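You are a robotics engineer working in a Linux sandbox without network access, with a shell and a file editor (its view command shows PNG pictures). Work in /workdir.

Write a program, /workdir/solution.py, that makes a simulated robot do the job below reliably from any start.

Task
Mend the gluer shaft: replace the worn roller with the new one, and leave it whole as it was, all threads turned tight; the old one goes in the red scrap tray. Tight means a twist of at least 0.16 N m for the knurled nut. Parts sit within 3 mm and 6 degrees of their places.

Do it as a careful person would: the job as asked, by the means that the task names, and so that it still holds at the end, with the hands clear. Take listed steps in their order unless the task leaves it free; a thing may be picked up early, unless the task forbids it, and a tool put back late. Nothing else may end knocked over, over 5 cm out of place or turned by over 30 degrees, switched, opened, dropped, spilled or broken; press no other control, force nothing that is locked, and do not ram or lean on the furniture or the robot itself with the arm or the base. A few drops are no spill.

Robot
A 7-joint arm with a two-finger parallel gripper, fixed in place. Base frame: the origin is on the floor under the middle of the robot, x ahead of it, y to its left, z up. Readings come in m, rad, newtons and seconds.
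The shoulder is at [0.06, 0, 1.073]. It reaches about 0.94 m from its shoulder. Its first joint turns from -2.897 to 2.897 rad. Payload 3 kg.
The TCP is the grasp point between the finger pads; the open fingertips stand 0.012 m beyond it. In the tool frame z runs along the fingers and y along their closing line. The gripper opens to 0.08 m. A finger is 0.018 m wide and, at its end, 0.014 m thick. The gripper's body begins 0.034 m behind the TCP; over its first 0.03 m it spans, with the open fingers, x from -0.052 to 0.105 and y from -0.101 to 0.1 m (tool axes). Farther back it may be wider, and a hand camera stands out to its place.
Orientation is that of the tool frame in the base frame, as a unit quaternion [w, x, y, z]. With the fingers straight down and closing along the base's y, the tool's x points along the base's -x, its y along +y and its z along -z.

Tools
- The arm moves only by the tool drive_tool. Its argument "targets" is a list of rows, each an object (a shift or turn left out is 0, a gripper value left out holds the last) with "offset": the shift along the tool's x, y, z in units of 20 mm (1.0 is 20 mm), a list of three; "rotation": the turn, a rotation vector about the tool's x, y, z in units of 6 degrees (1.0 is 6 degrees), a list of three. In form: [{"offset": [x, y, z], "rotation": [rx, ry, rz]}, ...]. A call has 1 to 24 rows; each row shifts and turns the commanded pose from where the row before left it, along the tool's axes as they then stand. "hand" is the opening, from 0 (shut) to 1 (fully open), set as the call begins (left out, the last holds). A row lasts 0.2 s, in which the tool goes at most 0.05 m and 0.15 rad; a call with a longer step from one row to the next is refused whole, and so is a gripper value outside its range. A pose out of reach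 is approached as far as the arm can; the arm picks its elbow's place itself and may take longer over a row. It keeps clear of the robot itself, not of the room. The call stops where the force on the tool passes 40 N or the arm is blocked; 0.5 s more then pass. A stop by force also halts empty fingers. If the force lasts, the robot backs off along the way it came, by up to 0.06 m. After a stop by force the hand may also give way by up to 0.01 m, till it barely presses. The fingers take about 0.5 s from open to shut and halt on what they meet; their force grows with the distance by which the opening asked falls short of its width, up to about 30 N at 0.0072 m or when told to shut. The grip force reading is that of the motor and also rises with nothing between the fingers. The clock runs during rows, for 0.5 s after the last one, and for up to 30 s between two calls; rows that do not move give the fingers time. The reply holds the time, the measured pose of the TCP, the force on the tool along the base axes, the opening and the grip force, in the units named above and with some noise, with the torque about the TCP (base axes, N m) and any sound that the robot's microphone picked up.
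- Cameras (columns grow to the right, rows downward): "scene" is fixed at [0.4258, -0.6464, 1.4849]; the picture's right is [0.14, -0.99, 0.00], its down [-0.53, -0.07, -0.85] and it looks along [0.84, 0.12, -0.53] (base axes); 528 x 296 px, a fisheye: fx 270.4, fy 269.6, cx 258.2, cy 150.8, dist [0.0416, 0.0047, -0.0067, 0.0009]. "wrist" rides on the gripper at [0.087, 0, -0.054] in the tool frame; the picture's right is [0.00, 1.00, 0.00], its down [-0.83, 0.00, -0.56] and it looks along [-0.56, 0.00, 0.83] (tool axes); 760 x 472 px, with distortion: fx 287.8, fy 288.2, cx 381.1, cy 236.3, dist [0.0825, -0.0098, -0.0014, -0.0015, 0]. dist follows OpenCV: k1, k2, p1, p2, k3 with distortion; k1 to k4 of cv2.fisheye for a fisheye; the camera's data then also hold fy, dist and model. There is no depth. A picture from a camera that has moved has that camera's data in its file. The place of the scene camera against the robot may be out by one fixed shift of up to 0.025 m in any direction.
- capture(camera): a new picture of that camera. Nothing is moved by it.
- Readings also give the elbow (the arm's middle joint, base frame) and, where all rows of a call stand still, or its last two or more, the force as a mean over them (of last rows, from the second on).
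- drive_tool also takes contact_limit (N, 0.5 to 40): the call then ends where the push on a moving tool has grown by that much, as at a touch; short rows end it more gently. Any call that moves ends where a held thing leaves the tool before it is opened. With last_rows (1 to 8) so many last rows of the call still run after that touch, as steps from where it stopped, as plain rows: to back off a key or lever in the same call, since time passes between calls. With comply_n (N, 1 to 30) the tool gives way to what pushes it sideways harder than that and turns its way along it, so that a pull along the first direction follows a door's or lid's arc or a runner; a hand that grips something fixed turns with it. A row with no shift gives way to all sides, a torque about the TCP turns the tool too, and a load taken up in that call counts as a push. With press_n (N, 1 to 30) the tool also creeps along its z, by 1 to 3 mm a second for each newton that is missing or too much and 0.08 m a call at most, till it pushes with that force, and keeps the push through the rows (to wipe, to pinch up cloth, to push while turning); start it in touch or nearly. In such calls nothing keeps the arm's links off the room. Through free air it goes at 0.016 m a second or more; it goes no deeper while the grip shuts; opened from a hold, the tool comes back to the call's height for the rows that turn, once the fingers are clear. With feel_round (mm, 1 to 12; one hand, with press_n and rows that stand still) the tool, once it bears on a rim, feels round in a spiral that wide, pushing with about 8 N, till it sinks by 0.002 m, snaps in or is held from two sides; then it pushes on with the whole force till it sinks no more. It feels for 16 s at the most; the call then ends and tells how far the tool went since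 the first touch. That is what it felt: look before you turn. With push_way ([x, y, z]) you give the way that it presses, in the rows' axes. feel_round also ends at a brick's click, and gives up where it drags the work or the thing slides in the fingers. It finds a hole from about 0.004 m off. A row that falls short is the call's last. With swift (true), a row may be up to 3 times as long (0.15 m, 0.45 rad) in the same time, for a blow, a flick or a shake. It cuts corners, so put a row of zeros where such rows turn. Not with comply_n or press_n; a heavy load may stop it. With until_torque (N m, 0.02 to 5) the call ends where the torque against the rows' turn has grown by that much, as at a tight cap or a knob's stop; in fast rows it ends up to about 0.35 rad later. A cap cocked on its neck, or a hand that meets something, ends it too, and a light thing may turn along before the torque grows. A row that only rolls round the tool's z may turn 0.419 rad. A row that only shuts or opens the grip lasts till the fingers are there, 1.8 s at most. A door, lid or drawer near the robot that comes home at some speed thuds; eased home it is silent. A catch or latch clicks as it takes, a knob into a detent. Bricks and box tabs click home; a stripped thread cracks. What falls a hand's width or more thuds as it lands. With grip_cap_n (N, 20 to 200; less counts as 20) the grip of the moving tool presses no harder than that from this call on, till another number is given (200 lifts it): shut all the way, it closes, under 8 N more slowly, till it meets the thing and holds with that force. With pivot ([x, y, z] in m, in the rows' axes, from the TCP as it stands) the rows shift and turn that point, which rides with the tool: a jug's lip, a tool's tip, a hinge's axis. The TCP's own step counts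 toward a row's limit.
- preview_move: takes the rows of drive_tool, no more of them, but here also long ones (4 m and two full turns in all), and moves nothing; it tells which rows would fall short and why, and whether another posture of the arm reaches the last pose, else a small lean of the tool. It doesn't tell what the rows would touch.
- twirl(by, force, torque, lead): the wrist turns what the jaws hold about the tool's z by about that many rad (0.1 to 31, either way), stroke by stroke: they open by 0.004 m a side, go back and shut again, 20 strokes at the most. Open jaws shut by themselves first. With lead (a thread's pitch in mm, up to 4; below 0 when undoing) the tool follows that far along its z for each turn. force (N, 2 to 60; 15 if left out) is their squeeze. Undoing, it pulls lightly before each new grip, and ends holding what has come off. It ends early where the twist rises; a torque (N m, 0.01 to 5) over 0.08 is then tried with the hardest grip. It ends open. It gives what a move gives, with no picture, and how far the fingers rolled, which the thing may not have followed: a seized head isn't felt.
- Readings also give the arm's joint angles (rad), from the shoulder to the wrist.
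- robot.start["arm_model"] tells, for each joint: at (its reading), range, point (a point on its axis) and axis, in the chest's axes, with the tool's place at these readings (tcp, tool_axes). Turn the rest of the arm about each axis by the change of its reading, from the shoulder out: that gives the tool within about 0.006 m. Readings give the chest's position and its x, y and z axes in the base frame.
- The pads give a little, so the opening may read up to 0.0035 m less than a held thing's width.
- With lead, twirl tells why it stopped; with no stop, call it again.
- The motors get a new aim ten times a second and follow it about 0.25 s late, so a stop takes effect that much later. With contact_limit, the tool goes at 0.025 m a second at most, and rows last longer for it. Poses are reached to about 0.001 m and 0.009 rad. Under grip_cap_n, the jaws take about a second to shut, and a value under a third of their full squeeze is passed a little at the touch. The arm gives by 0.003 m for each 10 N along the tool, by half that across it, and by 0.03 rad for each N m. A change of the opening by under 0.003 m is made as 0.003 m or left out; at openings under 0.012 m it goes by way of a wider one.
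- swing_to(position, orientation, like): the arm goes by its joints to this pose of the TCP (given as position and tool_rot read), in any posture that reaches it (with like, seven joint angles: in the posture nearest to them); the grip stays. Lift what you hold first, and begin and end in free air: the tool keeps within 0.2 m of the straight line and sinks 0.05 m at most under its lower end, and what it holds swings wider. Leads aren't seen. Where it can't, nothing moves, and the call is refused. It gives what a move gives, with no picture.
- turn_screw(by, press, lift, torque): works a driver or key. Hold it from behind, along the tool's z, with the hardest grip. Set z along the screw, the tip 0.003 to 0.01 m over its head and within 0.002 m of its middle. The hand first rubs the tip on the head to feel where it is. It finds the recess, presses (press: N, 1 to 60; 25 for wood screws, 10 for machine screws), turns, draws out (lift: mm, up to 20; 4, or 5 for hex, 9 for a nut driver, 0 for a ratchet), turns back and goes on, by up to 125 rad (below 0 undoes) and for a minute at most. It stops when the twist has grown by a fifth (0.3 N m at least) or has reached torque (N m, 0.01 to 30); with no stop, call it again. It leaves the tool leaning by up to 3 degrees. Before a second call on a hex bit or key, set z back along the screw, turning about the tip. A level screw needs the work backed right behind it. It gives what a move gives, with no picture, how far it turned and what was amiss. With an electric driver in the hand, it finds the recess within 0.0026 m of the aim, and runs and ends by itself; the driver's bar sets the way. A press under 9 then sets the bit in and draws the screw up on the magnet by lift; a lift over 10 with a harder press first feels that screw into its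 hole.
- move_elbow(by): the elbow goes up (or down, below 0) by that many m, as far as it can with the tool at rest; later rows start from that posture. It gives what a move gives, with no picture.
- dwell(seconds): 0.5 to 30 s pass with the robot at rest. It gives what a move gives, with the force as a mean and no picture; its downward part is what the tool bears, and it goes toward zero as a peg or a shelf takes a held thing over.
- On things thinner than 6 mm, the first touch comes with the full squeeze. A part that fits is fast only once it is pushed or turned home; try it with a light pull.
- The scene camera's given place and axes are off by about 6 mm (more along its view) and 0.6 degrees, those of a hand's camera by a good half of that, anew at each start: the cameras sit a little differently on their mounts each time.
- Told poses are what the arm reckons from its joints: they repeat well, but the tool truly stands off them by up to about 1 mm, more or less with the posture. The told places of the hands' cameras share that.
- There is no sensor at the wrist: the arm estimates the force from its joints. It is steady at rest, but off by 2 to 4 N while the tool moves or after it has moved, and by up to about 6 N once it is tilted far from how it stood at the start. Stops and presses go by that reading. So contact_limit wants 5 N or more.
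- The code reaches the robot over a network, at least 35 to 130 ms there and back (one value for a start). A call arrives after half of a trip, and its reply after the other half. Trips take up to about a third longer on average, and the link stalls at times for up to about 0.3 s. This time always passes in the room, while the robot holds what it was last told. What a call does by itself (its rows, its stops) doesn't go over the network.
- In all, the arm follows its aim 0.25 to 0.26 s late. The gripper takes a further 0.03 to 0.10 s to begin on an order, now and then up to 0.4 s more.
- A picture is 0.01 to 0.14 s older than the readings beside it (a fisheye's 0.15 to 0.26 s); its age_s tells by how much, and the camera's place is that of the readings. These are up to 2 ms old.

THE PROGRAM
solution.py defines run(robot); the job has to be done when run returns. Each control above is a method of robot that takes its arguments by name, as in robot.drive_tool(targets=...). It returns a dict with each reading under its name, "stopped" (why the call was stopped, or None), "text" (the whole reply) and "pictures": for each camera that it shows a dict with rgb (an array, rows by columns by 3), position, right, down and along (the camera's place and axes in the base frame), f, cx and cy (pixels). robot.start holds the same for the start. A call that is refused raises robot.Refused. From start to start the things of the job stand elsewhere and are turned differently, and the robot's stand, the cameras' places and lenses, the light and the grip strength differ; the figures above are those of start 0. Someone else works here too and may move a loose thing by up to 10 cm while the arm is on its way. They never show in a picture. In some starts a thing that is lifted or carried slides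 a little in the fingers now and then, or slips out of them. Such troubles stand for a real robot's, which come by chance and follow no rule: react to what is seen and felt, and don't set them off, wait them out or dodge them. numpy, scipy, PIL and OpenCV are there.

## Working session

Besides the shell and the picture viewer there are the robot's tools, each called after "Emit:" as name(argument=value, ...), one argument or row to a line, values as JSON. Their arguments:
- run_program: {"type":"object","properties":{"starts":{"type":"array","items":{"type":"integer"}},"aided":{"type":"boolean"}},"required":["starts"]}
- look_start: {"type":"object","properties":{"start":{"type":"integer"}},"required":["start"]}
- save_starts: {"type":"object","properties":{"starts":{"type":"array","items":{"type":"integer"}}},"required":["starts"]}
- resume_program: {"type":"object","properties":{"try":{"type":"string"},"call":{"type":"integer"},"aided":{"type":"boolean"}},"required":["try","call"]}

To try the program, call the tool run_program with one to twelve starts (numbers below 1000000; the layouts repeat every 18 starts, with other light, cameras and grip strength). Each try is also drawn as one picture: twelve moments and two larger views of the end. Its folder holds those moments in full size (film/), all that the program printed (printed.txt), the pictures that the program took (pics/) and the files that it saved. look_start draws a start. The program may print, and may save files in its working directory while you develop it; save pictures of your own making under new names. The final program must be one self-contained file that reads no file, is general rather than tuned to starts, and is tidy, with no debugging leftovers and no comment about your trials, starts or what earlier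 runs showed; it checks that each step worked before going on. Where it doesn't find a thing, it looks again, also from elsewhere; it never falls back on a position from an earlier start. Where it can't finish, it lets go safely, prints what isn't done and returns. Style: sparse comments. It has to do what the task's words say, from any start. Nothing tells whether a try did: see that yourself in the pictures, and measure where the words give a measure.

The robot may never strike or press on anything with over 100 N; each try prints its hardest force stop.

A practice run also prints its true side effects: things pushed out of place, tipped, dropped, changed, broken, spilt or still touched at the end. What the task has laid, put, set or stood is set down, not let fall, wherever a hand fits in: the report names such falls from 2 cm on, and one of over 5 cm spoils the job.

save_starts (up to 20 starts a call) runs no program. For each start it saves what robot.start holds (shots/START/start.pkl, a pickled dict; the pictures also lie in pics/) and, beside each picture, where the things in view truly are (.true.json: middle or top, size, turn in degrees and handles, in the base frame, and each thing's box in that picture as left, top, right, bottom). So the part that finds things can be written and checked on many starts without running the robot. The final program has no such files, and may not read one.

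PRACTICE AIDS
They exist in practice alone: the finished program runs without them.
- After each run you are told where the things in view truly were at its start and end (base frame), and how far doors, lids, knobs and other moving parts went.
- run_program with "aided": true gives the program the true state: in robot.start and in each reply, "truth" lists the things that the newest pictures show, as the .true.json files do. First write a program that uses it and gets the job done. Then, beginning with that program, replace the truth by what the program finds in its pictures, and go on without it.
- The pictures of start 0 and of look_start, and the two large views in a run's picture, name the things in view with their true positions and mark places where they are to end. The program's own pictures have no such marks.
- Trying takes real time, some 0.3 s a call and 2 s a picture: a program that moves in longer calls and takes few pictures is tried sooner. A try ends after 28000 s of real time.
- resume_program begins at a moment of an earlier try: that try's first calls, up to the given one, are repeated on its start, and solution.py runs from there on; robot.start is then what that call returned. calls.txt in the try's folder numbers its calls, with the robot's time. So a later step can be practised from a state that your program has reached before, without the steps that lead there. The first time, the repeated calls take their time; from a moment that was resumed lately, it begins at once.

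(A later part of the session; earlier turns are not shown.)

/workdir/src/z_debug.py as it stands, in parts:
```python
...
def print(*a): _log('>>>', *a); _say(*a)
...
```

```bash
cd /workdir; ls runs | tail -12; ls runs/016_start17 | head -20; awk 'NR<=520' runs/016_start17/log.txt | grep -n -v "snug" | sed -n 1,420p | cut -c1-230 | grep -n "#2[0-6][0-9]\|>>>\|find_" | tail -110
```

```text
014_start28
014_start29
014_start31
014_start32
014_start34
015_start2
016_start0
016_start1
016_start10
016_start12
016_start17
016_start5
01_survey.pkl
02_survey.pkl
03_survey.pkl
04_survey.pkl
05_survey.pkl
06_survey.pkl
07_set_aside.pkl
08_set_aside.pkl
09_set_aside.pkl
10_set_aside.pkl
11_set_aside.pkl
12_set_aside.pkl
13_set_aside.pkl
14_scrap.pkl
15_scrap.pkl
16_scrap.pkl
17_scrap.pkl
18_scrap.pkl
19_scrap.pkl
20_scrap.pkl
226:226:      find_standing spacer sleeve [0.4033 0.4454 0.7659] share 0.66 err [ 0.3  2.4 -0.1] yaw -0.0 truetilt 0 (0.2s)
227:227:      find_standing worn roller [0.7428 0.4855 0.7619] share 0.79 err [ 6.8  3.5 -4.1] yaw 2.0 truetilt 0 (0.1s)
228:228:      find_standing worn roller [0.7389 0.4826 0.7659] share 0.83 err [ 2.9  0.6 -0.1] yaw 2.7 truetilt 0 (0.1s)
229:229:      find_standing new roller [0.6009 0.36   0.7619] share 0.83 err [ 0.9 -0.  -0.1] yaw -0.2 truetilt 0 (0.1s)
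233:233:      find_tray [0.7363 0.4806 0.7399] -45.4 true [0.736, 0.481, 0.752] (0.0s)
234:234:      find_standing worn roller [0.741  0.4852 0.7619] share 0.86 err [ 5.   3.2 -4.1] yaw 1.0 truetilt 0 (0.1s)
235:235:      find_standing worn roller [0.7371 0.4821 0.7659] share 0.84 err [ 1.1  0.1 -0.1] yaw -0.9 truetilt 0 (0.0s)
236:236:      find_standing new roller [0.5996 0.3598 0.7619] share 0.89 err [-0.4 -0.2 -0.1] yaw 0.2 truetilt 0 (0.1s)
239:239:      find_tray [0.7348 0.4788 0.7399] -45.1 true [0.736, 0.481, 0.752] (0.0s)
240:240:      find_standing new roller [0.599  0.3619 0.7623] share 0.96 err [-0.  -2.1  0.3] yaw -0.5 truetilt 0 (0.0s)
242:242:>>> Trying again: the hand met something on its way to the new roller.
249:249:      find_tray [0.7366 0.4806 0.7399] -45.5 true [0.736, 0.481, 0.752] (0.0s)
250:250:      find_standing worn roller [0.7415 0.4855 0.7619] share 0.87 err [ 5.5  3.5 -4.1] yaw 1.1 truetilt 0 (0.1s)
251:251:      find_standing worn roller [0.7376 0.4824 0.7659] share 0.87 err [ 1.6  0.4 -0.1] yaw -1.5 truetilt 0 (0.0s)
252:252:      find_standing new roller [0.5881 0.4278 0.7619] share 0.89 err [ 0.1  0.8 -0.1] yaw -0.7 truetilt 0 (0.1s)
256:256:      find_tray [0.7363 0.4801 0.7399] -45.5 true [0.736, 0.481, 0.752] (0.0s)
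257:257:      find_standing spacer sleeve [0.4024 0.4449 0.7659] share 0.77 err [-0.6  1.9 -0.1] yaw -0.0 truetilt 0 (0.3s)
258:258:      find_standing worn roller [0.7409 0.4841 0.7619] share 0.92 err [ 4.9  2.1 -4.1] yaw -0.4 truetilt 0 (0.1s)
259:259:      find_standing worn roller [0.7373 0.4817 0.7659] share 0.88 err [ 1.3 -0.3 -0.1] yaw 0.4 truetilt 0 (0.1s)
260:260:      find_standing new roller [0.588  0.4274 0.7619] share 0.89 err [ 0.   0.4 -0.1] yaw -1.5 truetilt 0 (0.1s)
263:263:      find_standing new roller [0.5877 0.4268 0.7625] share 0.94 err [-0.3 -0.2  0.5] yaw -0.8 truetilt 0 (0.0s)
270:270:      find_held new roller [0.5471 0.5474 0.9298] tilt [ 0.2 -0.5] share 0.98 err [-0.9 -0.6  0.8] yaw -0.6 truetilt 0 (0.1s)
271:271:      find_tray [0.7349 0.4797 0.7399] -45.6 true [0.736, 0.481, 0.752] (0.0s)
272:272:      find_standing knurled nut [0.3723 0.5886 0.7539] share 0.56 err [-0.7  1.6 -0.1] yaw 0.0 truetilt 0 (0.2s)
273:273:      find_standing worn roller [0.7402 0.4804 0.7619] share 0.88 err [ 4.2 -1.6 -4.1] yaw -0.2 truetilt 0 (0.1s)
274:274:      find_standing worn roller [0.7356 0.4806 0.7659] share 0.89 err [-0.4 -1.4 -0.1] yaw -0.1 truetilt 0 (0.0s)
278:278:      find_held new roller [0.5467 0.5477 0.9303] tilt [ 0.2 -0.5] share 0.94 err [-0.3 -0.3  0.3] yaw 0.0 truetilt 0 (0.1s)
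279:279:      find_tray [0.7347 0.4798 0.7399] -45.6 true [0.736, 0.481, 0.752] (0.0s)
280:280:      find_standing knurled nut [0.3721 0.5888 0.7539] share 0.83 err [-0.9  1.8 -0.1] yaw 0.0 truetilt 0 (0.2s)
281:281:      find_standing worn roller [0.7399 0.4807 0.7619] share 0.94 err [ 3.9 -1.3 -4.1] yaw -0.1 truetilt 0 (0.1s)
282:282:      find_standing worn roller [0.7355 0.4806 0.7659] share 0.88 err [-0.5 -1.4 -0.1] yaw -0.8 truetilt 0 (0.0s)
292:292:      find_on_shaft new roller gap 0.43 true [0.548, 0.548, 0.829] -165.0 (0.3s)
296:296:#200 SHOT 35 refit.fetch.pick.scan.look
297:297:      find_standing knurled nut [0.3735 0.5885 0.7539] share 0.75 err [ 0.5  1.5 -0.1] yaw 0.0 truetilt 0 (0.1s)
298:298:      find_standing spacer sleeve [0.4026 0.4433 0.7659] share 0.70 err [-0.4  0.3 -0.1] yaw -0.0 truetilt 0 (0.3s)
299:299:#201 304.1 refit.fetch.pick n=4 {'hand': 0.65} p=[0.4023, 0.4442, 0.796] F=[0.3, 0.9, -1.3] Tz=0.18 w=0.052 g=0.1 q3=0.033  
300:300:#202 SHOT 36 refit.fetch.pick.scan.look
301:301:      find_standing spacer sleeve [0.4021 0.4427 0.7665] share 0.84 err [-0.9 -0.3  0.5] yaw -0.0 truetilt 0 (0.1s)
302:302:#203 308.9 refit.fetch.pick.grip.feel n=20 {'contact_limit': 8} p=[0.4013, 0.4423, 0.7567] F=[-0.3, 0.2, -2.0] Tz=0.18 w=0.052 g=0.1 q3=0.028  
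303:303:#204 310.4 refit.fetch.pick.grip.shut_on.rest n=1 {'hand': 0.0, 'grip_cap_n': 200} p=[0.4013, 0.4423, 0.7565] F=[-0.3, 0.1, -1.9] Tz=0.09 w=0.0318 g=31.0 q3=0.028  
304:304:#205 312.1 refit.fetch.pick.rise n=6  p=[0.4013, 0.4423, 0.9291] F=[-0.4, 0.5, -1.5] Tz=0.09 w=0.0318 g=30.6 q3=0.066  
305:305:#207 313.9 refit.thread_on.over_shaft.travel n=5  p=[0.5473, 0.5468, 0.9287] F=[-0.2, 0.9, -1.8] Tz=0.12 w=0.0318 g=31.5 q3=0.04  
306:306:#208 314.7 refit.thread_on.over_shaft.square n=0  p=[0.5484, 0.5485, 0.9305] F=[0.1, 0.3, -1.4] Tz=0.13 w=0.0318 g=31.5 q3=0.042  
307:307:#209 SHOT 37 refit.thread_on.scan.look
308:308:      find_held spacer sleeve NONE (0.3s)
309:309:      find_tray [0.735  0.4799 0.7399] -45.7 true [0.736, 0.481, 0.752] (0.0s)
310:310:      find_standing knurled nut [0.3724 0.5889 0.7539] share 0.57 err [-0.6  1.9 -0.1] yaw 0.0 truetilt 0 (0.2s)
311:311:      find_standing worn roller [0.7403 0.4806 0.7619] share 0.88 err [ 4.3 -1.4 -4.1] yaw 0.2 truetilt 0 (0.1s)
312:312:      find_standing worn roller [0.7357 0.4807 0.7659] share 0.90 err [-0.3 -1.3 -0.1] yaw -0.2 truetilt 0 (0.0s)
313:313:#210 316.1 refit.thread_on n=1  p=[0.5482, 0.5485, 0.911] F=[0.2, 0.5, -0.9] Tz=0.08 w=0.0318 g=30.7 q3=0.042  
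314:314:#211 319.3 refit.thread_on.feel n=13 {'contact_limit': 8} p=[0.5481, 0.548, 0.8856] F=[-0.9, 0.3, -0.7] Tz=0.26 w=0.0318 g=30.8 q3=0.04  
315:315:#212 320.9 refit.thread_on.press.rest n=5 {'press_n': 10, 'comply_n': 3} p=[0.5477, 0.5473, 0.8768] F=[-2.0, -1.0, 0.8] Tz=0.13 w=0.0318 g=30.4 q3=0.042  
316:316:#213 324.2 refit.thread_on.feel n=11 {'contact_limit': 12} p=[0.5477, 0.5472, 0.8567] F=[-0.4, -0.8, -1.0] Tz=0.21 w=0.0318 g=31.2 q3=0.042 STOP stopped in row 11: the force on the tool changed by as much as was ask 
317:317:#214 325.2 refit.thread_on.open.rest n=1 {'hand': 0.6} p=[0.5474, 0.5472, 0.8557] F=[0.4, -0.2, -2.2] Tz=0.39 w=0.0478 g=0.1 q3=0.042  
318:318:#215 326.1 refit.thread_on n=2 {'hand': 1.0} p=[0.5472, 0.547, 0.8986] F=[0.1, 0.2, -3.1] Tz=0.25 w=0.0798 g=0.1 q3=0.045  
319:319:#216 SHOT 38 refit.gap.look
320:320:      find_on_shaft spacer sleeve gap 1.04 true [0.548, 0.548, 0.853] -46.0 (0.3s)
321:321:#217 327.6 refit.fetch.pick._ap.approach.travel.rise n=2  p=[0.5479, 0.548, 0.9293] F=[0.2, 0.4, -1.1] Tz=0.25 w=0.0798 g=0.1 q3=0.049  
322:322:#219 329.3 refit.fetch.pick._ap.approach.travel n=5  p=[0.3722, 0.5886, 0.9296] F=[1.1, -0.2, -1.1] Tz=0.14 w=0.0798 g=0.0 q3=0.155  
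324:324:#220 SHOT 39 refit.fetch.pick.scan.look
325:325:      find_standing knurled nut [0.3721 0.5876 0.7539] share 0.73 err [-0.9  0.6 -0.1] yaw 0.0 truetilt 0 (0.2s)
326:326:#221 331.0 refit.fetch.pick n=4 {'hand': 0.75} p=[0.3725, 0.5882, 0.7934] F=[0.1, 1.1, -1.4] Tz=0.1 w=0.0598 g=0.0 q3=0.133  
327:327:#222 SHOT 40 refit.fetch.pick.scan.look
328:328:      find_standing knurled nut [0.3722 0.5868 0.7547] share 0.88 err [-0.8 -0.2  0.7] yaw 0.0 truetilt 0 (0.2s)
329:329:#223 336.0 refit.fetch.pick.grip.feel n=21 {'contact_limit': 8} p=[0.3723, 0.5881, 0.7529] F=[-1.1, 0.1, -1.1] Tz=0.15 w=0.0598 g=0.1 q3=0.124  
330:330:#224 337.5 refit.fetch.pick.grip.shut_on.rest n=1 {'hand': 0.0, 'grip_cap_n': 200} p=[0.3723, 0.5881, 0.7529] F=[-1.3, 0.2, -0.9] Tz=0.17 w=0.0386 g=31.6 q3=0.124  
331:331:#225 339.4 refit.fetch.pick.rise n=6  p=[0.372, 0.5875, 0.9313] F=[0.5, 1.3, -1.6] Tz=0.2 w=0.0 g=24.6 q3=0.148 STOP stopped in row 6: the held thing left the tool; the commanded pose is  ['heard: thud']
332:332:>>> Trying again: the knurled nut slipped out of the fingers.
333:333:#226 341.6 recover.rest n=8  p=[0.3719, 0.5875, 0.9311] F=[0.4, 1.4, -1.7] Tz=0.2 w=0.0 g=24.1 q3=0.148  
334:334:#227 342.5 recover.open.rest n=1 {'hand': 0.1} p=[0.372, 0.5875, 0.9311] F=[0.4, 1.3, -1.7] Tz=0.2 w=0.008 g=0.0 q3=0.148  
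335:335:#228 343.7 refit.fetch.pick.search.open.rest n=1 {'hand': 1.0} p=[0.372, 0.5875, 0.9311] F=[0.4, 1.3, -1.7] Tz=0.2 w=0.08 g=0.0 q3=0.148  
336:336:#230 345.0 refit.fetch.pick.search.travel n=3  p=[0.3438, 0.5346, 0.9891] F=[-0.8, 0.3, -2.9] Tz=0.11 w=0.08 g=0.0 q3=0.168  
337:337:#231 SHOT 41 refit.fetch.pick.search.scan.look
338:338:      find_tray [0.7358 0.4785 0.7399] -45.7 true [0.736, 0.481, 0.752] (0.0s)
339:339:      find_standing knurled nut [0.4109 0.5728 0.7539] share 0.71 err [-56.1  11.8 -14.1] yaw 0.0 truetilt 90 (0.2s)
340:340:      find_standing worn roller [0.7434 0.4797 0.7619] share 0.82 err [ 7.4 -2.3 -4.1] yaw 0.4 truetilt 0 (0.1s)
341:341:      find_standing worn roller [0.7371 0.4795 0.7659] share 0.90 err [ 1.1 -2.5 -0.1] yaw 0.9 truetilt 0 (0.0s)
342:342:#233 346.8 refit.fetch.pick._ap.approach.travel n=3  p=[0.411, 0.5733, 0.9299] F=[-0.3, 0.2, -1.7] Tz=0.0 w=0.08 g=0.1 q3=0.087  
344:344:#234 SHOT 42 refit.fetch.pick.scan.look
345:345:      find_tray [0.735  0.4777 0.7399] -46.1 true [0.736, 0.481, 0.752] (0.0s)
346:346:      find_standing knurled nut [0.41   0.5726 0.7539] share 0.69 err [-57.   11.6 -14.1] yaw 0.0 truetilt 90 (0.2s)
347:347:      find_standing worn roller [0.7441 0.4785 0.7619] share 0.87 err [ 8.1 -3.5 -4.1] yaw 0.7 truetilt 0 (0.1s)
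348:348:      find_standing worn roller [0.7367 0.4794 0.7659] share 0.84 err [ 0.7 -2.6 -0.1] yaw 0.7 truetilt 0 (0.0s)
349:349:#235 348.5 refit.fetch.pick n=4 {'hand': 0.75} p=[0.4099, 0.5733, 0.7942] F=[-0.4, -0.2, -0.7] Tz=0.07 w=0.06 g=0.1 q3=0.08  
350:350:#236 SHOT 43 refit.fetch.pick.scan.look
351:351:      find_standing knurled nut [0.4095 0.5719 0.7546] share 0.89 err [-57.5  10.9 -13.4] yaw 0.0 truetilt 90 (0.2s)
352:352:#237 353.6 refit.fetch.pick.grip.feel n=21 {'contact_limit': 8} p=[0.41, 0.5726, 0.7539] F=[0.1, 0.4, -0.9] Tz=0.27 w=0.06 g=0.1 q3=0.075  
353:353:#238 355.0 refit.fetch.pick.grip.shut_on.rest n=1 {'hand': 0.0, 'grip_cap_n': 200} p=[0.4098, 0.5725, 0.7538] F=[-0.5, -0.4, -1.0] Tz=0.01 w=0.0387 g=31.1 q3=0.068  
354:354:#239 356.8 refit.fetch.pick.rise n=6  p=[0.4097, 0.5722, 0.9309] F=[0.3, 0.2, -3.5] Tz=0.04 w=0.0387 g=31.3 q3=0.103  
355:355:#241 358.6 refit.thread_on.over_shaft.travel n=4  p=[0.5478, 0.5482, 0.9296] F=[-0.5, -0.5, -1.6] Tz=0.11 w=0.0387 g=31.0 q3=0.099  
356:356:#242 359.4 refit.thread_on.over_shaft.square n=0  p=[0.5474, 0.5486, 0.9298] F=[-0.7, -0.3, -1.9] Tz=0.14 w=0.0387 g=31.4 q3=0.03  
357:357:#243 SHOT 44 refit.thread_on.scan.look
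358:358:      find_held knurled nut [0.5471 0.5479 0.9308] tilt [0.2 0.3] share 0.92 err [-0.9 -0.1  0.8] yaw 0.0 truetilt 180 (0.2s)
359:359:      find_tray [0.735  0.4797 0.7399] -45.7 true [0.736, 0.481, 0.752] (0.0s)
360:360:      find_standing worn roller [0.7404 0.4804 0.7619] share 0.89 err [ 4.4 -1.6 -4.1] yaw 0.2 truetilt 0 (0.1s)
361:361:      find_standing worn roller [0.7358 0.4806 0.7659] share 0.88 err [-0.2 -1.4 -0.1] yaw 0.4 truetilt 0 (0.0s)
362:362:#244 360.6 refit.thread_on n=1  p=[0.5481, 0.5494, 0.9064] F=[-1.1, -1.1, -1.6] Tz=-0.01 w=0.0387 g=31.6 q3=0.031  
363:363:#245 361.8 refit.thread_on.feel n=3 {'contact_limit': 8} p=[0.5483, 0.5493, 0.9003] F=[-0.9, -0.8, -1.7] Tz=0.27 w=0.0387 g=31.5 q3=0.031  
364:364:#246 363.3 refit.thread_on.press.rest n=5 {'press_n': 6, 'comply_n': 3} p=[0.5483, 0.5489, 0.8924] F=[-0.8, -1.1, -2.5] Tz=-0.02 w=0.0386 g=30.4 q3=0.033  
365:365:#247 364.1 refit.thread_on.open.rest n=1 {'hand': 0.7} p=[0.5483, 0.549, 0.8925] F=[-0.8, -0.9, -1.2] Tz=-0.02 w=0.0555 g=0.1 q3=0.033  
366:366:#248 SHOT 45 refit.gap.look
367:367:      find_on_shaft knurled nut gap -0.49 true [0.548, 0.548, 0.873] 154.0 (0.0s)
368:368:#249 SHOT 46 tighten.gap.look
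369:369:      find_on_shaft knurled nut gap -0.46 true [0.548, 0.548, 0.873] 154.0 (0.0s)
370:370:#250 365.3 tighten.reach_nut.over_shaft.travel.rise n=2  p=[0.5482, 0.5488, 0.9296] F=[-0.5, -0.7, -2.4] Tz=0.0 w=0.0555 g=0.1 q3=0.037  
371:371:#252 366.1 tighten.reach_nut.over_shaft.travel n=1  p=[0.5481, 0.5489, 0.9297] F=[-0.5, -0.6, -2.1] Tz=0.01 w=0.0555 g=0.0 q3=0.037  
372:372:#253 366.9 tighten.reach_nut.over_shaft.square n=0  p=[0.5481, 0.5489, 0.9296] F=[-0.6, -0.6, -2.0] Tz=0.01 w=0.0555 g=0.1 q3=0.037  
373:373:#254 372.3 tighten.reach_nut.feel n=24 {'contact_limit': 8} p=[0.5479, 0.5485, 0.8824] F=[-1.3, -0.5, -2.1] Tz=0.0 w=0.0555 g=0.1 q3=0.038  
374:374:#255 373.5 tighten.reach_nut.feel n=3 {'contact_limit': 8} p=[0.5482, 0.5484, 0.8761] F=[-1.1, 0.0, -2.5] Tz=0.28 w=0.0555 g=0.1 q3=0.038  
375:375:#256 374.2 tighten.reach_nut n=1  p=[0.5482, 0.5485, 0.8761] F=[-1.1, 0.0, -2.6] Tz=0.28 w=0.0555 g=0.1 q3=0.038  
```

```bash
cd /workdir; grep -E "^#(14[4-9]|15[0-9]|16[0-6]) |>>>|find_held new" runs/016_start0/log.txt | cut -c1-220; echo; grep -E "^#(13[0-9]|14[0-8]) |>>>" runs/016_start12/log.txt | cut -c1-260; echo; grep -h "thread_on.press" runs/01[56]*/log.txt | cut -c1-170 | head -30
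```

```text
      find_held new roller [0.6893 0.3361 0.9243] tilt [-0.1  0.2] share 0.83 err [-1.7 -0.9  1.3] yaw 0.2 truetilt 0 (0.1s)
#144 227.5 refit.thread_on.over_shaft.square n=0  p=[0.6891, 0.3358, 0.93] F=[-0.4, -0.8, -0.9] Tz=-0.06 w=0.0548 g=29.7 q3=-0.01  
#145 SHOT 24 refit.thread_on.scan.look
      find_held new roller [0.6901 0.3358 0.9247] tilt [-0.1  0.1] share 0.91 err [-1.9 -1.2  0.7] yaw -0.4 truetilt 0 (0.1s)
#146 228.8 refit.thread_on n=1  p=[0.6874, 0.3356, 0.9203] F=[0.2, -1.1, -0.7] Tz=-0.01 w=0.0548 g=29.1 q3=-0.009  
#147 231.8 refit.thread_on.feel n=12 {'contact_limit': 8} p=[0.6877, 0.3358, 0.8963] F=[-0.2, -1.0, 1.8] Tz=0.12 w=0.0548 g=28.9 q3=-0.009  
#148 233.5 refit.thread_on.press.rest n=5 {'press_n': 10, 'comply_n': 3} p=[0.6878, 0.3355, 0.8902] F=[-2.9, -2.0, 8.6] Tz=-0.01 w=0.0548 g=29.1 q3=-0.007  
#149 234.2 refit.thread_on n=1  p=[0.6875, 0.3354, 0.8908] F=[0.5, -0.1, -1.5] Tz=0.08 w=0.0548 g=28.9 q3=0.003  
#150 235.9 refit.thread_on.press.rest n=5 {'press_n': 10, 'comply_n': 3} p=[0.6881, 0.3349, 0.8896] F=[-0.9, -2.1, 9.0] Tz=0.0 w=0.0548 g=29.5 q3=0.007  
#151 236.7 refit.thread_on n=1  p=[0.6875, 0.3359, 0.8897] F=[3.0, -3.1, -0.3] Tz=0.11 w=0.0548 g=28.8 q3=-0.019  
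#152 238.2 refit.thread_on.press.rest n=5 {'press_n': 10, 'comply_n': 3} p=[0.6876, 0.3358, 0.8894] F=[-0.6, -4.8, 9.6] Tz=0.11 w=0.0548 g=29.2 q3=-0.019  
#153 239.2 refit.thread_on n=2  p=[0.6864, 0.3345, 0.8875] F=[1.4, -3.2, -0.2] Tz=-0.76 w=0.0548 g=29.3 q3=0.016  
>>> Trying again: the arm was held up on its way.
#154 240.2 recover.rise n=2  p=[0.6857, 0.3368, 0.9315] F=[-0.7, -0.5, 0.0] Tz=-0.12 w=0.0548 g=28.8 q3=0.026  
#156 241.2 refit.thread_on.over_shaft.travel n=1  p=[0.6887, 0.3362, 0.931] F=[0.1, -0.5, 0.1] Tz=0.05 w=0.0548 g=28.9 q3=0.019  
#157 242.0 refit.thread_on.over_shaft.square n=0  p=[0.6891, 0.3353, 0.9295] F=[-0.8, -0.4, -0.2] Tz=0.13 w=0.0548 g=28.7 q3=0.017  
#158 SHOT 25 refit.thread_on.scan.look
      find_held new roller [0.6911 0.3362 0.9237] tilt [ 0.1 -1.2] share 0.91 err [-1.9 -0.8  0.7] yaw -0.1 truetilt 1 (0.1s)
#160 243.5 refit.thread_on.over_shaft.travel n=1  p=[0.6891, 0.3353, 0.9295] F=[0.2, -0.9, 0.5] Tz=0.06 w=0.0548 g=28.9 q3=0.012  
#161 244.3 refit.thread_on.over_shaft.square n=0  p=[0.6891, 0.3354, 0.9295] F=[0.3, -0.8, 0.4] Tz=0.07 w=0.0548 g=28.7 q3=0.012  
#162 SHOT 26 refit.thread_on.scan.look
      find_held new roller [0.6912 0.3363 0.9237] tilt [ 0.1 -1.2] share 0.88 err [-1.8 -0.7  0.7] yaw -0.3 truetilt 1 (0.1s)
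#163 245.7 refit.thread_on n=1  p=[0.6864, 0.3351, 0.9207] F=[0.9, 0.1, 0.5] Tz=-0.01 w=0.0548 g=28.7 q3=0.012  
#164 248.9 refit.thread_on.feel n=12 {'contact_limit': 8} p=[0.6868, 0.3347, 0.8961] F=[-0.2, -1.0, 0.6] Tz=-0.02 w=0.0548 g=28.3 q3=0.012  
#165 250.5 refit.thread_on.press.rest n=5 {'press_n': 10, 'comply_n': 3} p=[0.6867, 0.335, 0.8901] F=[-2.6, -1.7, 7.1] Tz=-0.07 w=0.0548 g=28.8 q3=0.012  
#166 251.3 refit.thread_on n=1  p=[0.6863, 0.3353, 0.8929] F=[-0.5, -1.2, 0.0] Tz=-0.04 w=0.0548 g=28.6 q3=0.019  
>>> The new roller is on the shaft, the nut is tight and the worn roller is in the scrap tray.

#130 208.2 scrap.set_down.open.rest n=1 {'hand': 0.8} p=[0.8744, 0.267, 0.7601] F=[-0.7, 1.6, 0.2] Tz=0.15 w=0.0643 g=0.1 q3=0.433  
#131 210.1 scrap.set_down.rise n=6  p=[0.8743, 0.2677, 0.9309] F=[1.3, 2.5, -3.2] Tz=0.08 w=0.0643 g=0.0 q3=0.504  
#132 SHOT 20 scrap.set_down.scan.look
#134 215.5 refit.fetch.pick._ap.approach.travel n=24  p=[0.8294, 0.2037, 0.9295] F=[-0.6, 3.3, -0.6] Tz=0.12 w=0.0643 g=0.1 q3=-0.586  ['out of reach, approached as far as the arm can: row 15 (row 15: the arm is stretched; short by 0.002 m and 0.07 rad)']
#135 216.7 refit.fetch.pick._ap.approach.travel n=1  p=[0.8311, 0.2004, 0.9302] F=[1.6, 1.2, 0.7] Tz=0.09 w=0.0643 g=0.1 q3=-0.456  
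>>> Trying again: the arm was held up on its way.
#136 219.0 recover.rest n=8  p=[0.8312, 0.2002, 0.9301] F=[1.5, 1.2, 0.6] Tz=0.08 w=0.0643 g=0.0 q3=-0.456  
#137 220.1 recover.open.rest n=1 {'hand': 0.90375} p=[0.8311, 0.2003, 0.9301] F=[1.5, 1.2, 0.7] Tz=0.07 w=0.0722 g=0.1 q3=-0.456  
#139 221.0 refit.fetch.pick._ap.approach.travel n=10  p=[0.8311, 0.2003, 0.9301] F=[1.6, 1.2, 0.7] Tz=0.08 w=0.0722 g=0.0 q3=-0.456  ['out of reach, approached as far as the arm can: row 1 (row 1: the arm is stretched; short by 0.005 m and 0.14 rad)']
>>> Trying again: the arm was held up on its way.
#140 223.2 recover.rest n=8  p=[0.8311, 0.2003, 0.9301] F=[1.5, 1.3, 0.7] Tz=0.09 w=0.0722 g=0.0 q3=-0.456  
#141 223.9 recover.open.rest n=1 {'hand': 1.0} p=[0.8311, 0.2003, 0.9301] F=[1.6, 1.2, 0.7] Tz=0.08 w=0.08 g=0.0 q3=-0.456  
#143 224.8 refit.fetch.pick._ap.approach.travel n=10  p=[0.8277, 0.1971, 0.9296] F=[0.6, 2.0, -1.2] Tz=-0.03 w=0.08 g=0.1 q3=-0.445  ['out of reach, approached as far as the arm can: row 1 (row 1: the arm is stretched; short by 0.002 m and 0.07 rad)']
>>> Trying again: the arm was held up on its way.
#144 227.0 recover.rest n=8  p=[0.8275, 0.197, 0.9294] F=[0.7, 2.0, -0.9] Tz=-0.07 w=0.08 g=0.2 q3=-0.445  
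#145 227.7 recover.open.rest n=1 {'hand': 1.0} p=[0.8275, 0.197, 0.9294] F=[0.7, 2.0, -0.9] Tz=-0.07 w=0.08 g=0.1 q3=-0.445  
#147 230.2 refit.fetch.pick._ap.approach.travel n=9  p=[0.7989, 0.1585, 0.9292] F=[0.4, 2.7, -2.9] Tz=0.02 w=0.08 g=0.1 q3=-0.332  
#148 SHOT 21 refit.fetch.pick.scan.look
>>> The new roller is on the shaft, the nut is tight and the worn roller is in the scrap tray.

#178 265.7 refit.thread_on.press.rest n=5 {'press_n': 10, 'comply_n': 3} p=[0.674, 0.0495, 0.8713] F=[-2.0, -0.9, -0.6] Tz=-0.18 w=0.0552 g=27.9 q3=-0.017  
#198 293.2 refit.thread_on.press.rest n=5 {'press_n': 10, 'comply_n': 3} p=[0.676, 0.05, 0.8643] F=[-3.1, -0.8, -0.3] Tz=-0.07 w=0.0319 g=27.5 q3=0.014  
#218 318.4 refit.thread_on.press.rest n=5 {'press_n': 6, 'comply_n': 3} p=[0.6744, 0.0494, 0.8905] F=[-2.6, -0.3, 3.1] Tz=0.08 w=0.0389 g=27.9 q3=0.019  
#148 233.5 refit.thread_on.press.rest n=5 {'press_n': 10, 'comply_n': 3} p=[0.6878, 0.3355, 0.8902] F=[-2.9, -2.0, 8.6] Tz=-0.01 w=0.0548 g=29.1 q3=-0.007  
#150 235.9 refit.thread_on.press.rest n=5 {'press_n': 10, 'comply_n': 3} p=[0.6881, 0.3349, 0.8896] F=[-0.9, -2.1, 9.0] Tz=0.0 w=0.0548 g=29.5 q3=0.007  
#152 238.2 refit.thread_on.press.rest n=5 {'press_n': 10, 'comply_n': 3} p=[0.6876, 0.3358, 0.8894] F=[-0.6, -4.8, 9.6] Tz=0.11 w=0.0548 g=29.2 q3=-0.019  
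#165 250.5 refit.thread_on.press.rest n=5 {'press_n': 10, 'comply_n': 3} p=[0.6867, 0.335, 0.8901] F=[-2.6, -1.7, 7.1] Tz=-0.07 w=0.0548 g=28.8 q3=0.012  
#167 252.9 refit.thread_on.press.rest n=5 {'press_n': 10, 'comply_n': 3} p=[0.6865, 0.3347, 0.8883] F=[-4.0, -3.0, 9.6] Tz=-0.04 w=0.0548 g=28.9 q3=0.019  
#187 279.1 refit.thread_on.press.rest n=5 {'press_n': 10, 'comply_n': 3} p=[0.6882, 0.3353, 0.8806] F=[-3.6, -2.0, 9.5] Tz=0.05 w=0.0311 g=29.9 q3=0.0  
#189 281.5 refit.thread_on.press.rest n=5 {'press_n': 10, 'comply_n': 3} p=[0.6877, 0.3352, 0.8654] F=[-0.3, -1.6, 1.3] Tz=0.09 w=0.0311 g=29.8 q3=0.016  
#209 305.6 refit.thread_on.press.rest n=5 {'press_n': 6, 'comply_n': 3} p=[0.688, 0.3361, 0.8949] F=[-0.8, -0.6, 0.3] Tz=-0.07 w=0.0389 g=29.8 q3=0.007  
#211 308.2 refit.thread_on.press.rest n=5 {'press_n': 6, 'comply_n': 3} p=[0.6891, 0.3358, 0.8908] F=[-0.9, -0.7, 0.5] Tz=0.11 w=0.0385 g=29.4 q3=0.021  
#148 232.0 refit.thread_on.press.rest n=5 {'press_n': 10, 'comply_n': 3} p=[0.3001, 0.5764, 0.8735] F=[-0.2, -0.2, -0.3] Tz=0.02 w=0.055 g=44.2 q3=0.063  
#198 295.4 refit.thread_on.press.rest n=5 {'press_n': 10, 'comply_n': 3} p=[0.3005, 0.5764, 0.874] F=[-0.8, -1.4, 1.6] Tz=-0.07 w=0.0312 g=43.9 q3=0.033  
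#218 319.6 refit.thread_on.press.rest n=5 {'press_n': 6, 'comply_n': 3} p=[0.3006, 0.576, 0.896] F=[-0.1, 0.6, 1.5] Tz=-0.04 w=0.0395 g=44.1 q3=0.049  
#220 321.9 refit.thread_on.press.rest n=5 {'press_n': 6, 'comply_n': 3} p=[0.3002, 0.5761, 0.8923] F=[1.0, -0.7, -0.2] Tz=-0.09 w=0.0395 g=43.9 q3=0.059  
#173 252.1 refit.thread_on.press.rest n=5 {'press_n': 10, 'comply_n': 3} p=[0.4062, 0.5485, 0.8727] F=[2.1, -0.8, -0.5] Tz=-0.05 w=0.0551 g=34.6 q3=0.031  
#208 295.9 refit.thread_on.press.rest n=5 {'press_n': 10, 'comply_n': 3} p=[0.4067, 0.5481, 0.8641] F=[0.4, -0.4, 0.1] Tz=-0.11 w=0.031 g=33.8 q3=0.002  
#228 320.4 refit.thread_on.press.rest n=5 {'press_n': 6, 'comply_n': 3} p=[0.4067, 0.5475, 0.8914] F=[0.2, 1.8, -1.5] Tz=-0.08 w=0.0386 g=34.2 q3=0.016  
#164 251.3 refit.thread_on.press.rest n=5 {'press_n': 10, 'comply_n': 3} p=[0.6892, 0.3355, 0.8769] F=[-0.1, -0.2, 0.6] Tz=0.05 w=0.0552 g=30.8 q3=0.017  
#184 277.0 refit.thread_on.press.rest n=5 {'press_n': 10, 'comply_n': 3} p=[0.6893, 0.3356, 0.8621] F=[-0.9, 1.5, -1.3] Tz=-0.14 w=0.0311 g=31.0 q3=-0.002  
#204 299.6 refit.thread_on.press.rest n=5 {'press_n': 6, 'comply_n': 3} p=[0.6894, 0.335, 0.893] F=[-0.7, 2.1, -1.3] Tz=0.1 w=0.0396 g=31.0 q3=0.002  
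#190 290.3 refit.thread_on.press.rest n=5 {'press_n': 10, 'comply_n': 3} p=[0.5491, 0.5496, 0.8851] F=[-3.5, -3.2, 10.5] Tz=0.22 w=0.055 g=30.9 q3=0.028  
#192 292.6 refit.thread_on.press.rest n=5 {'press_n': 10, 'comply_n': 3} p=[0.5481, 0.5485, 0.8838] F=[0.1, -3.3, 9.0] Tz=0.15 w=0.055 g=31.3 q3=0.047  
#212 320.9 refit.thread_on.press.rest n=5 {'press_n': 10, 'comply_n': 3} p=[0.5477, 0.5473, 0.8768] F=[-2.0, -1.0, 0.8] Tz=0.13 w=0.0318 g=30.4 q3=0.042  
#246 363.3 refit.thread_on.press.rest n=5 {'press_n': 6, 'comply_n': 3} p=[0.5483, 0.5489, 0.8924] F=[-0.8, -1.1, -2.5] Tz=-0.02 w=0.0386 g=30.4 q3=0.033  
#162 269.4 refit.thread_on.press.rest n=5 {'press_n': 10, 'comply_n': 3} p=[0.1503, 0.7253, 0.8668] F=[1.5, -1.3, -1.6] Tz=0.27 w=0.0549 g=43.8 q3=0.012  
#182 296.1 refit.thread_on.press.rest n=5 {'press_n': 10, 'comply_n': 3} p=[0.1505, 0.7261, 0.868] F=[-1.0, -1.2, -2.1] Tz=0.23 w=0.0317 g=42.6 q3=0.003  
#202 322.7 refit.thread_on.press.rest n=5 {'press_n': 6, 'comply_n': 3} p=[0.1505, 0.7255, 0.8894] F=[-0.5, -4.2, 4.3] Tz=0.12 w=0.0384 g=42.9 q3=0.021  
```

```bash
cd /workdir; grep -E "calibrate" runs/016_start0/log.txt runs/016_start17/log.txt | cut -c1-330; sed -n 145,152p runs/016_start0/calls.txt | cut -c1-200
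cat > solution.py <<'P'
def run(robot):
    z={'offset':[0,0,0]}
    print(robot.start['position'], robot.start['ft_force'])
    r=robot.drive_tool(targets=[z]*2, press_n=10, feel_round=3)
    print(r['text'])
    r=robot.drive_tool(targets=[z]*2)
    print(r['position'], r['ft_force'])
    r=robot.drive_tool(targets=[{'offset':[0,0,-0.25]}])
    print(r['position'], r['ft_force'])
P
```

```text
runs/016_start0/log.txt:      calibrate (array([0.6885, 0.3358, 0.7382]), np.float64(-0.7875127951688731), array([ 0.0015, -0.0007, -0.0011, -0.0026,  0.0035,  0.0027]), np.float64(0.6688741721854304)) true [0.689, 0.336, 0.793] (0.3s)
runs/016_start0/log.txt:      calibrate (array([0.6885, 0.3358, 0.74  ]), np.float64(-0.7879481903945801), array([ 0.0015,  0.0004, -0.0026, -0.0025,  0.0036,  0.0029]), np.float64(0.6674008810572687)) true [0.689, 0.336, 0.793] (0.3s)
runs/016_start17/log.txt:      calibrate (array([0.5479, 0.5483, 0.7413]), np.float64(2.3484861968888735), array([ 0.0045,  0.0012,  0.0016,  0.0003, -0.0064, -0.0065]), np.float64(0.8512931034482759)) true [0.548, 0.548, 0.793] (0.2s)
runs/016_start17/log.txt:      calibrate (array([0.5479, 0.5483, 0.7399]), np.float64(2.3490125112272255), array([ 0.0045,  0.0004,  0.0027,  0.0001, -0.0066, -0.0066]), np.float64(0.8596112311015118)) true [0.548, 0.548, 0.793] (0.2s)
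145 227.6 s capture
146 228.8 s drive_tool
147 231.8 s drive_tool
148 233.5 s drive_tool
149 234.2 s drive_tool
150 235.9 s drive_tool
151 236.7 s drive_tool
152 238.2 s drive_tool
```

Emit:
resume_program(
  try="016_start0",
  call=147,
  aided=true,
)

```text
start 0: the program ran to its end; ended at 239 s after 3 calls; force stops 0; side effects: shaft orange is still touched; picture: runs/017_start0/film.png
truly, at the start (base frame, m): shaft collar middle [0.689, 0.336, 0.776], turned -45.0 degrees; belt roller middle [0.689, 0.336, 0.793], turned -45.0 degrees; short spacer sleeve middle [0.689, 0.336, 0.811], turned -45.0 degrees; new roller middle [0.773, 0.122, 0.751], turned 125.0 degrees; long spacer sleeve middle [0.689, 0.336, 0.853], turned -45.0 degrees; knurled nut middle [0.689, 0.336, 0.874], turned -45.0 degrees; worn roller middle [0.689, 0.336, 0.829], turned -45.0 degrees; red scrap tray top [0.877, 0.269, 0.744], turned -45.0 degrees
truly, at the end (base frame, m): shaft collar middle [0.689, 0.336, 0.776], turned -45.0 degrees; belt roller middle [0.689, 0.336, 0.793], turned -45.0 degrees; short spacer sleeve middle [0.689, 0.336, 0.811], turned -45.0 degrees; new roller middle [0.689, 0.336, 0.838], turned 135.0 degrees; long spacer sleeve middle [0.571, 0.471, 0.753], turned -30.0 degrees; knurled nut middle [0.525, 0.263, 0.747], turned 72.0 degrees; worn roller middle [0.878, 0.268, 0.755], turned -4.0 degrees; red scrap tray top [0.877, 0.269, 0.744], turned -45.0 degrees; scrap tray middle [0.877, 0.269, 0.752], turned -45.0 degrees; leaflet middle [1.001, 0.505, 0.873], turned -51.0 degrees
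[0.6879, 0.3355, 0.8964] [-0.2, -1.0, 1.8]
time: 237.5
position: [0.6871, 0.3347, 0.8502]
tool_rot: [0.002, -0.199, 0.98, 0.004]
ft_force: [0.5, -2.1, 2.2]
mean force: [-0.83, -1.07, 4.15]
torque: [0.23, 0.16, 0.06]
grip_width: 0.0548
grip_force: 29.3
joint angles: [0.489, 0.759, 0.0, 1.525, 0.01, 0.852, 0.082]
elbow: [0.3049, 0.13, 1.246]
joints allow a turn about the tool's z of: [2.269, -4.189]
the tool went since the first touch: [-0.0006, -0.0008, -0.0399]
chest position: [0.0, 0.0, 1.0729]
chest axes: [[1.0, 0.0, 0.0], [0.0, 1.0, 0.0], [0.0, 0.0, 1.0]]
stopped in row 2: it sank and bears again, or is held from two sides; the commanded pose is now the measured one
[0.6871, 0.3347, 0.8502] [0.4, -2.5, 1.9]
[0.6872, 0.3347, 0.855] [0.4, -1.8, 0.5]
```

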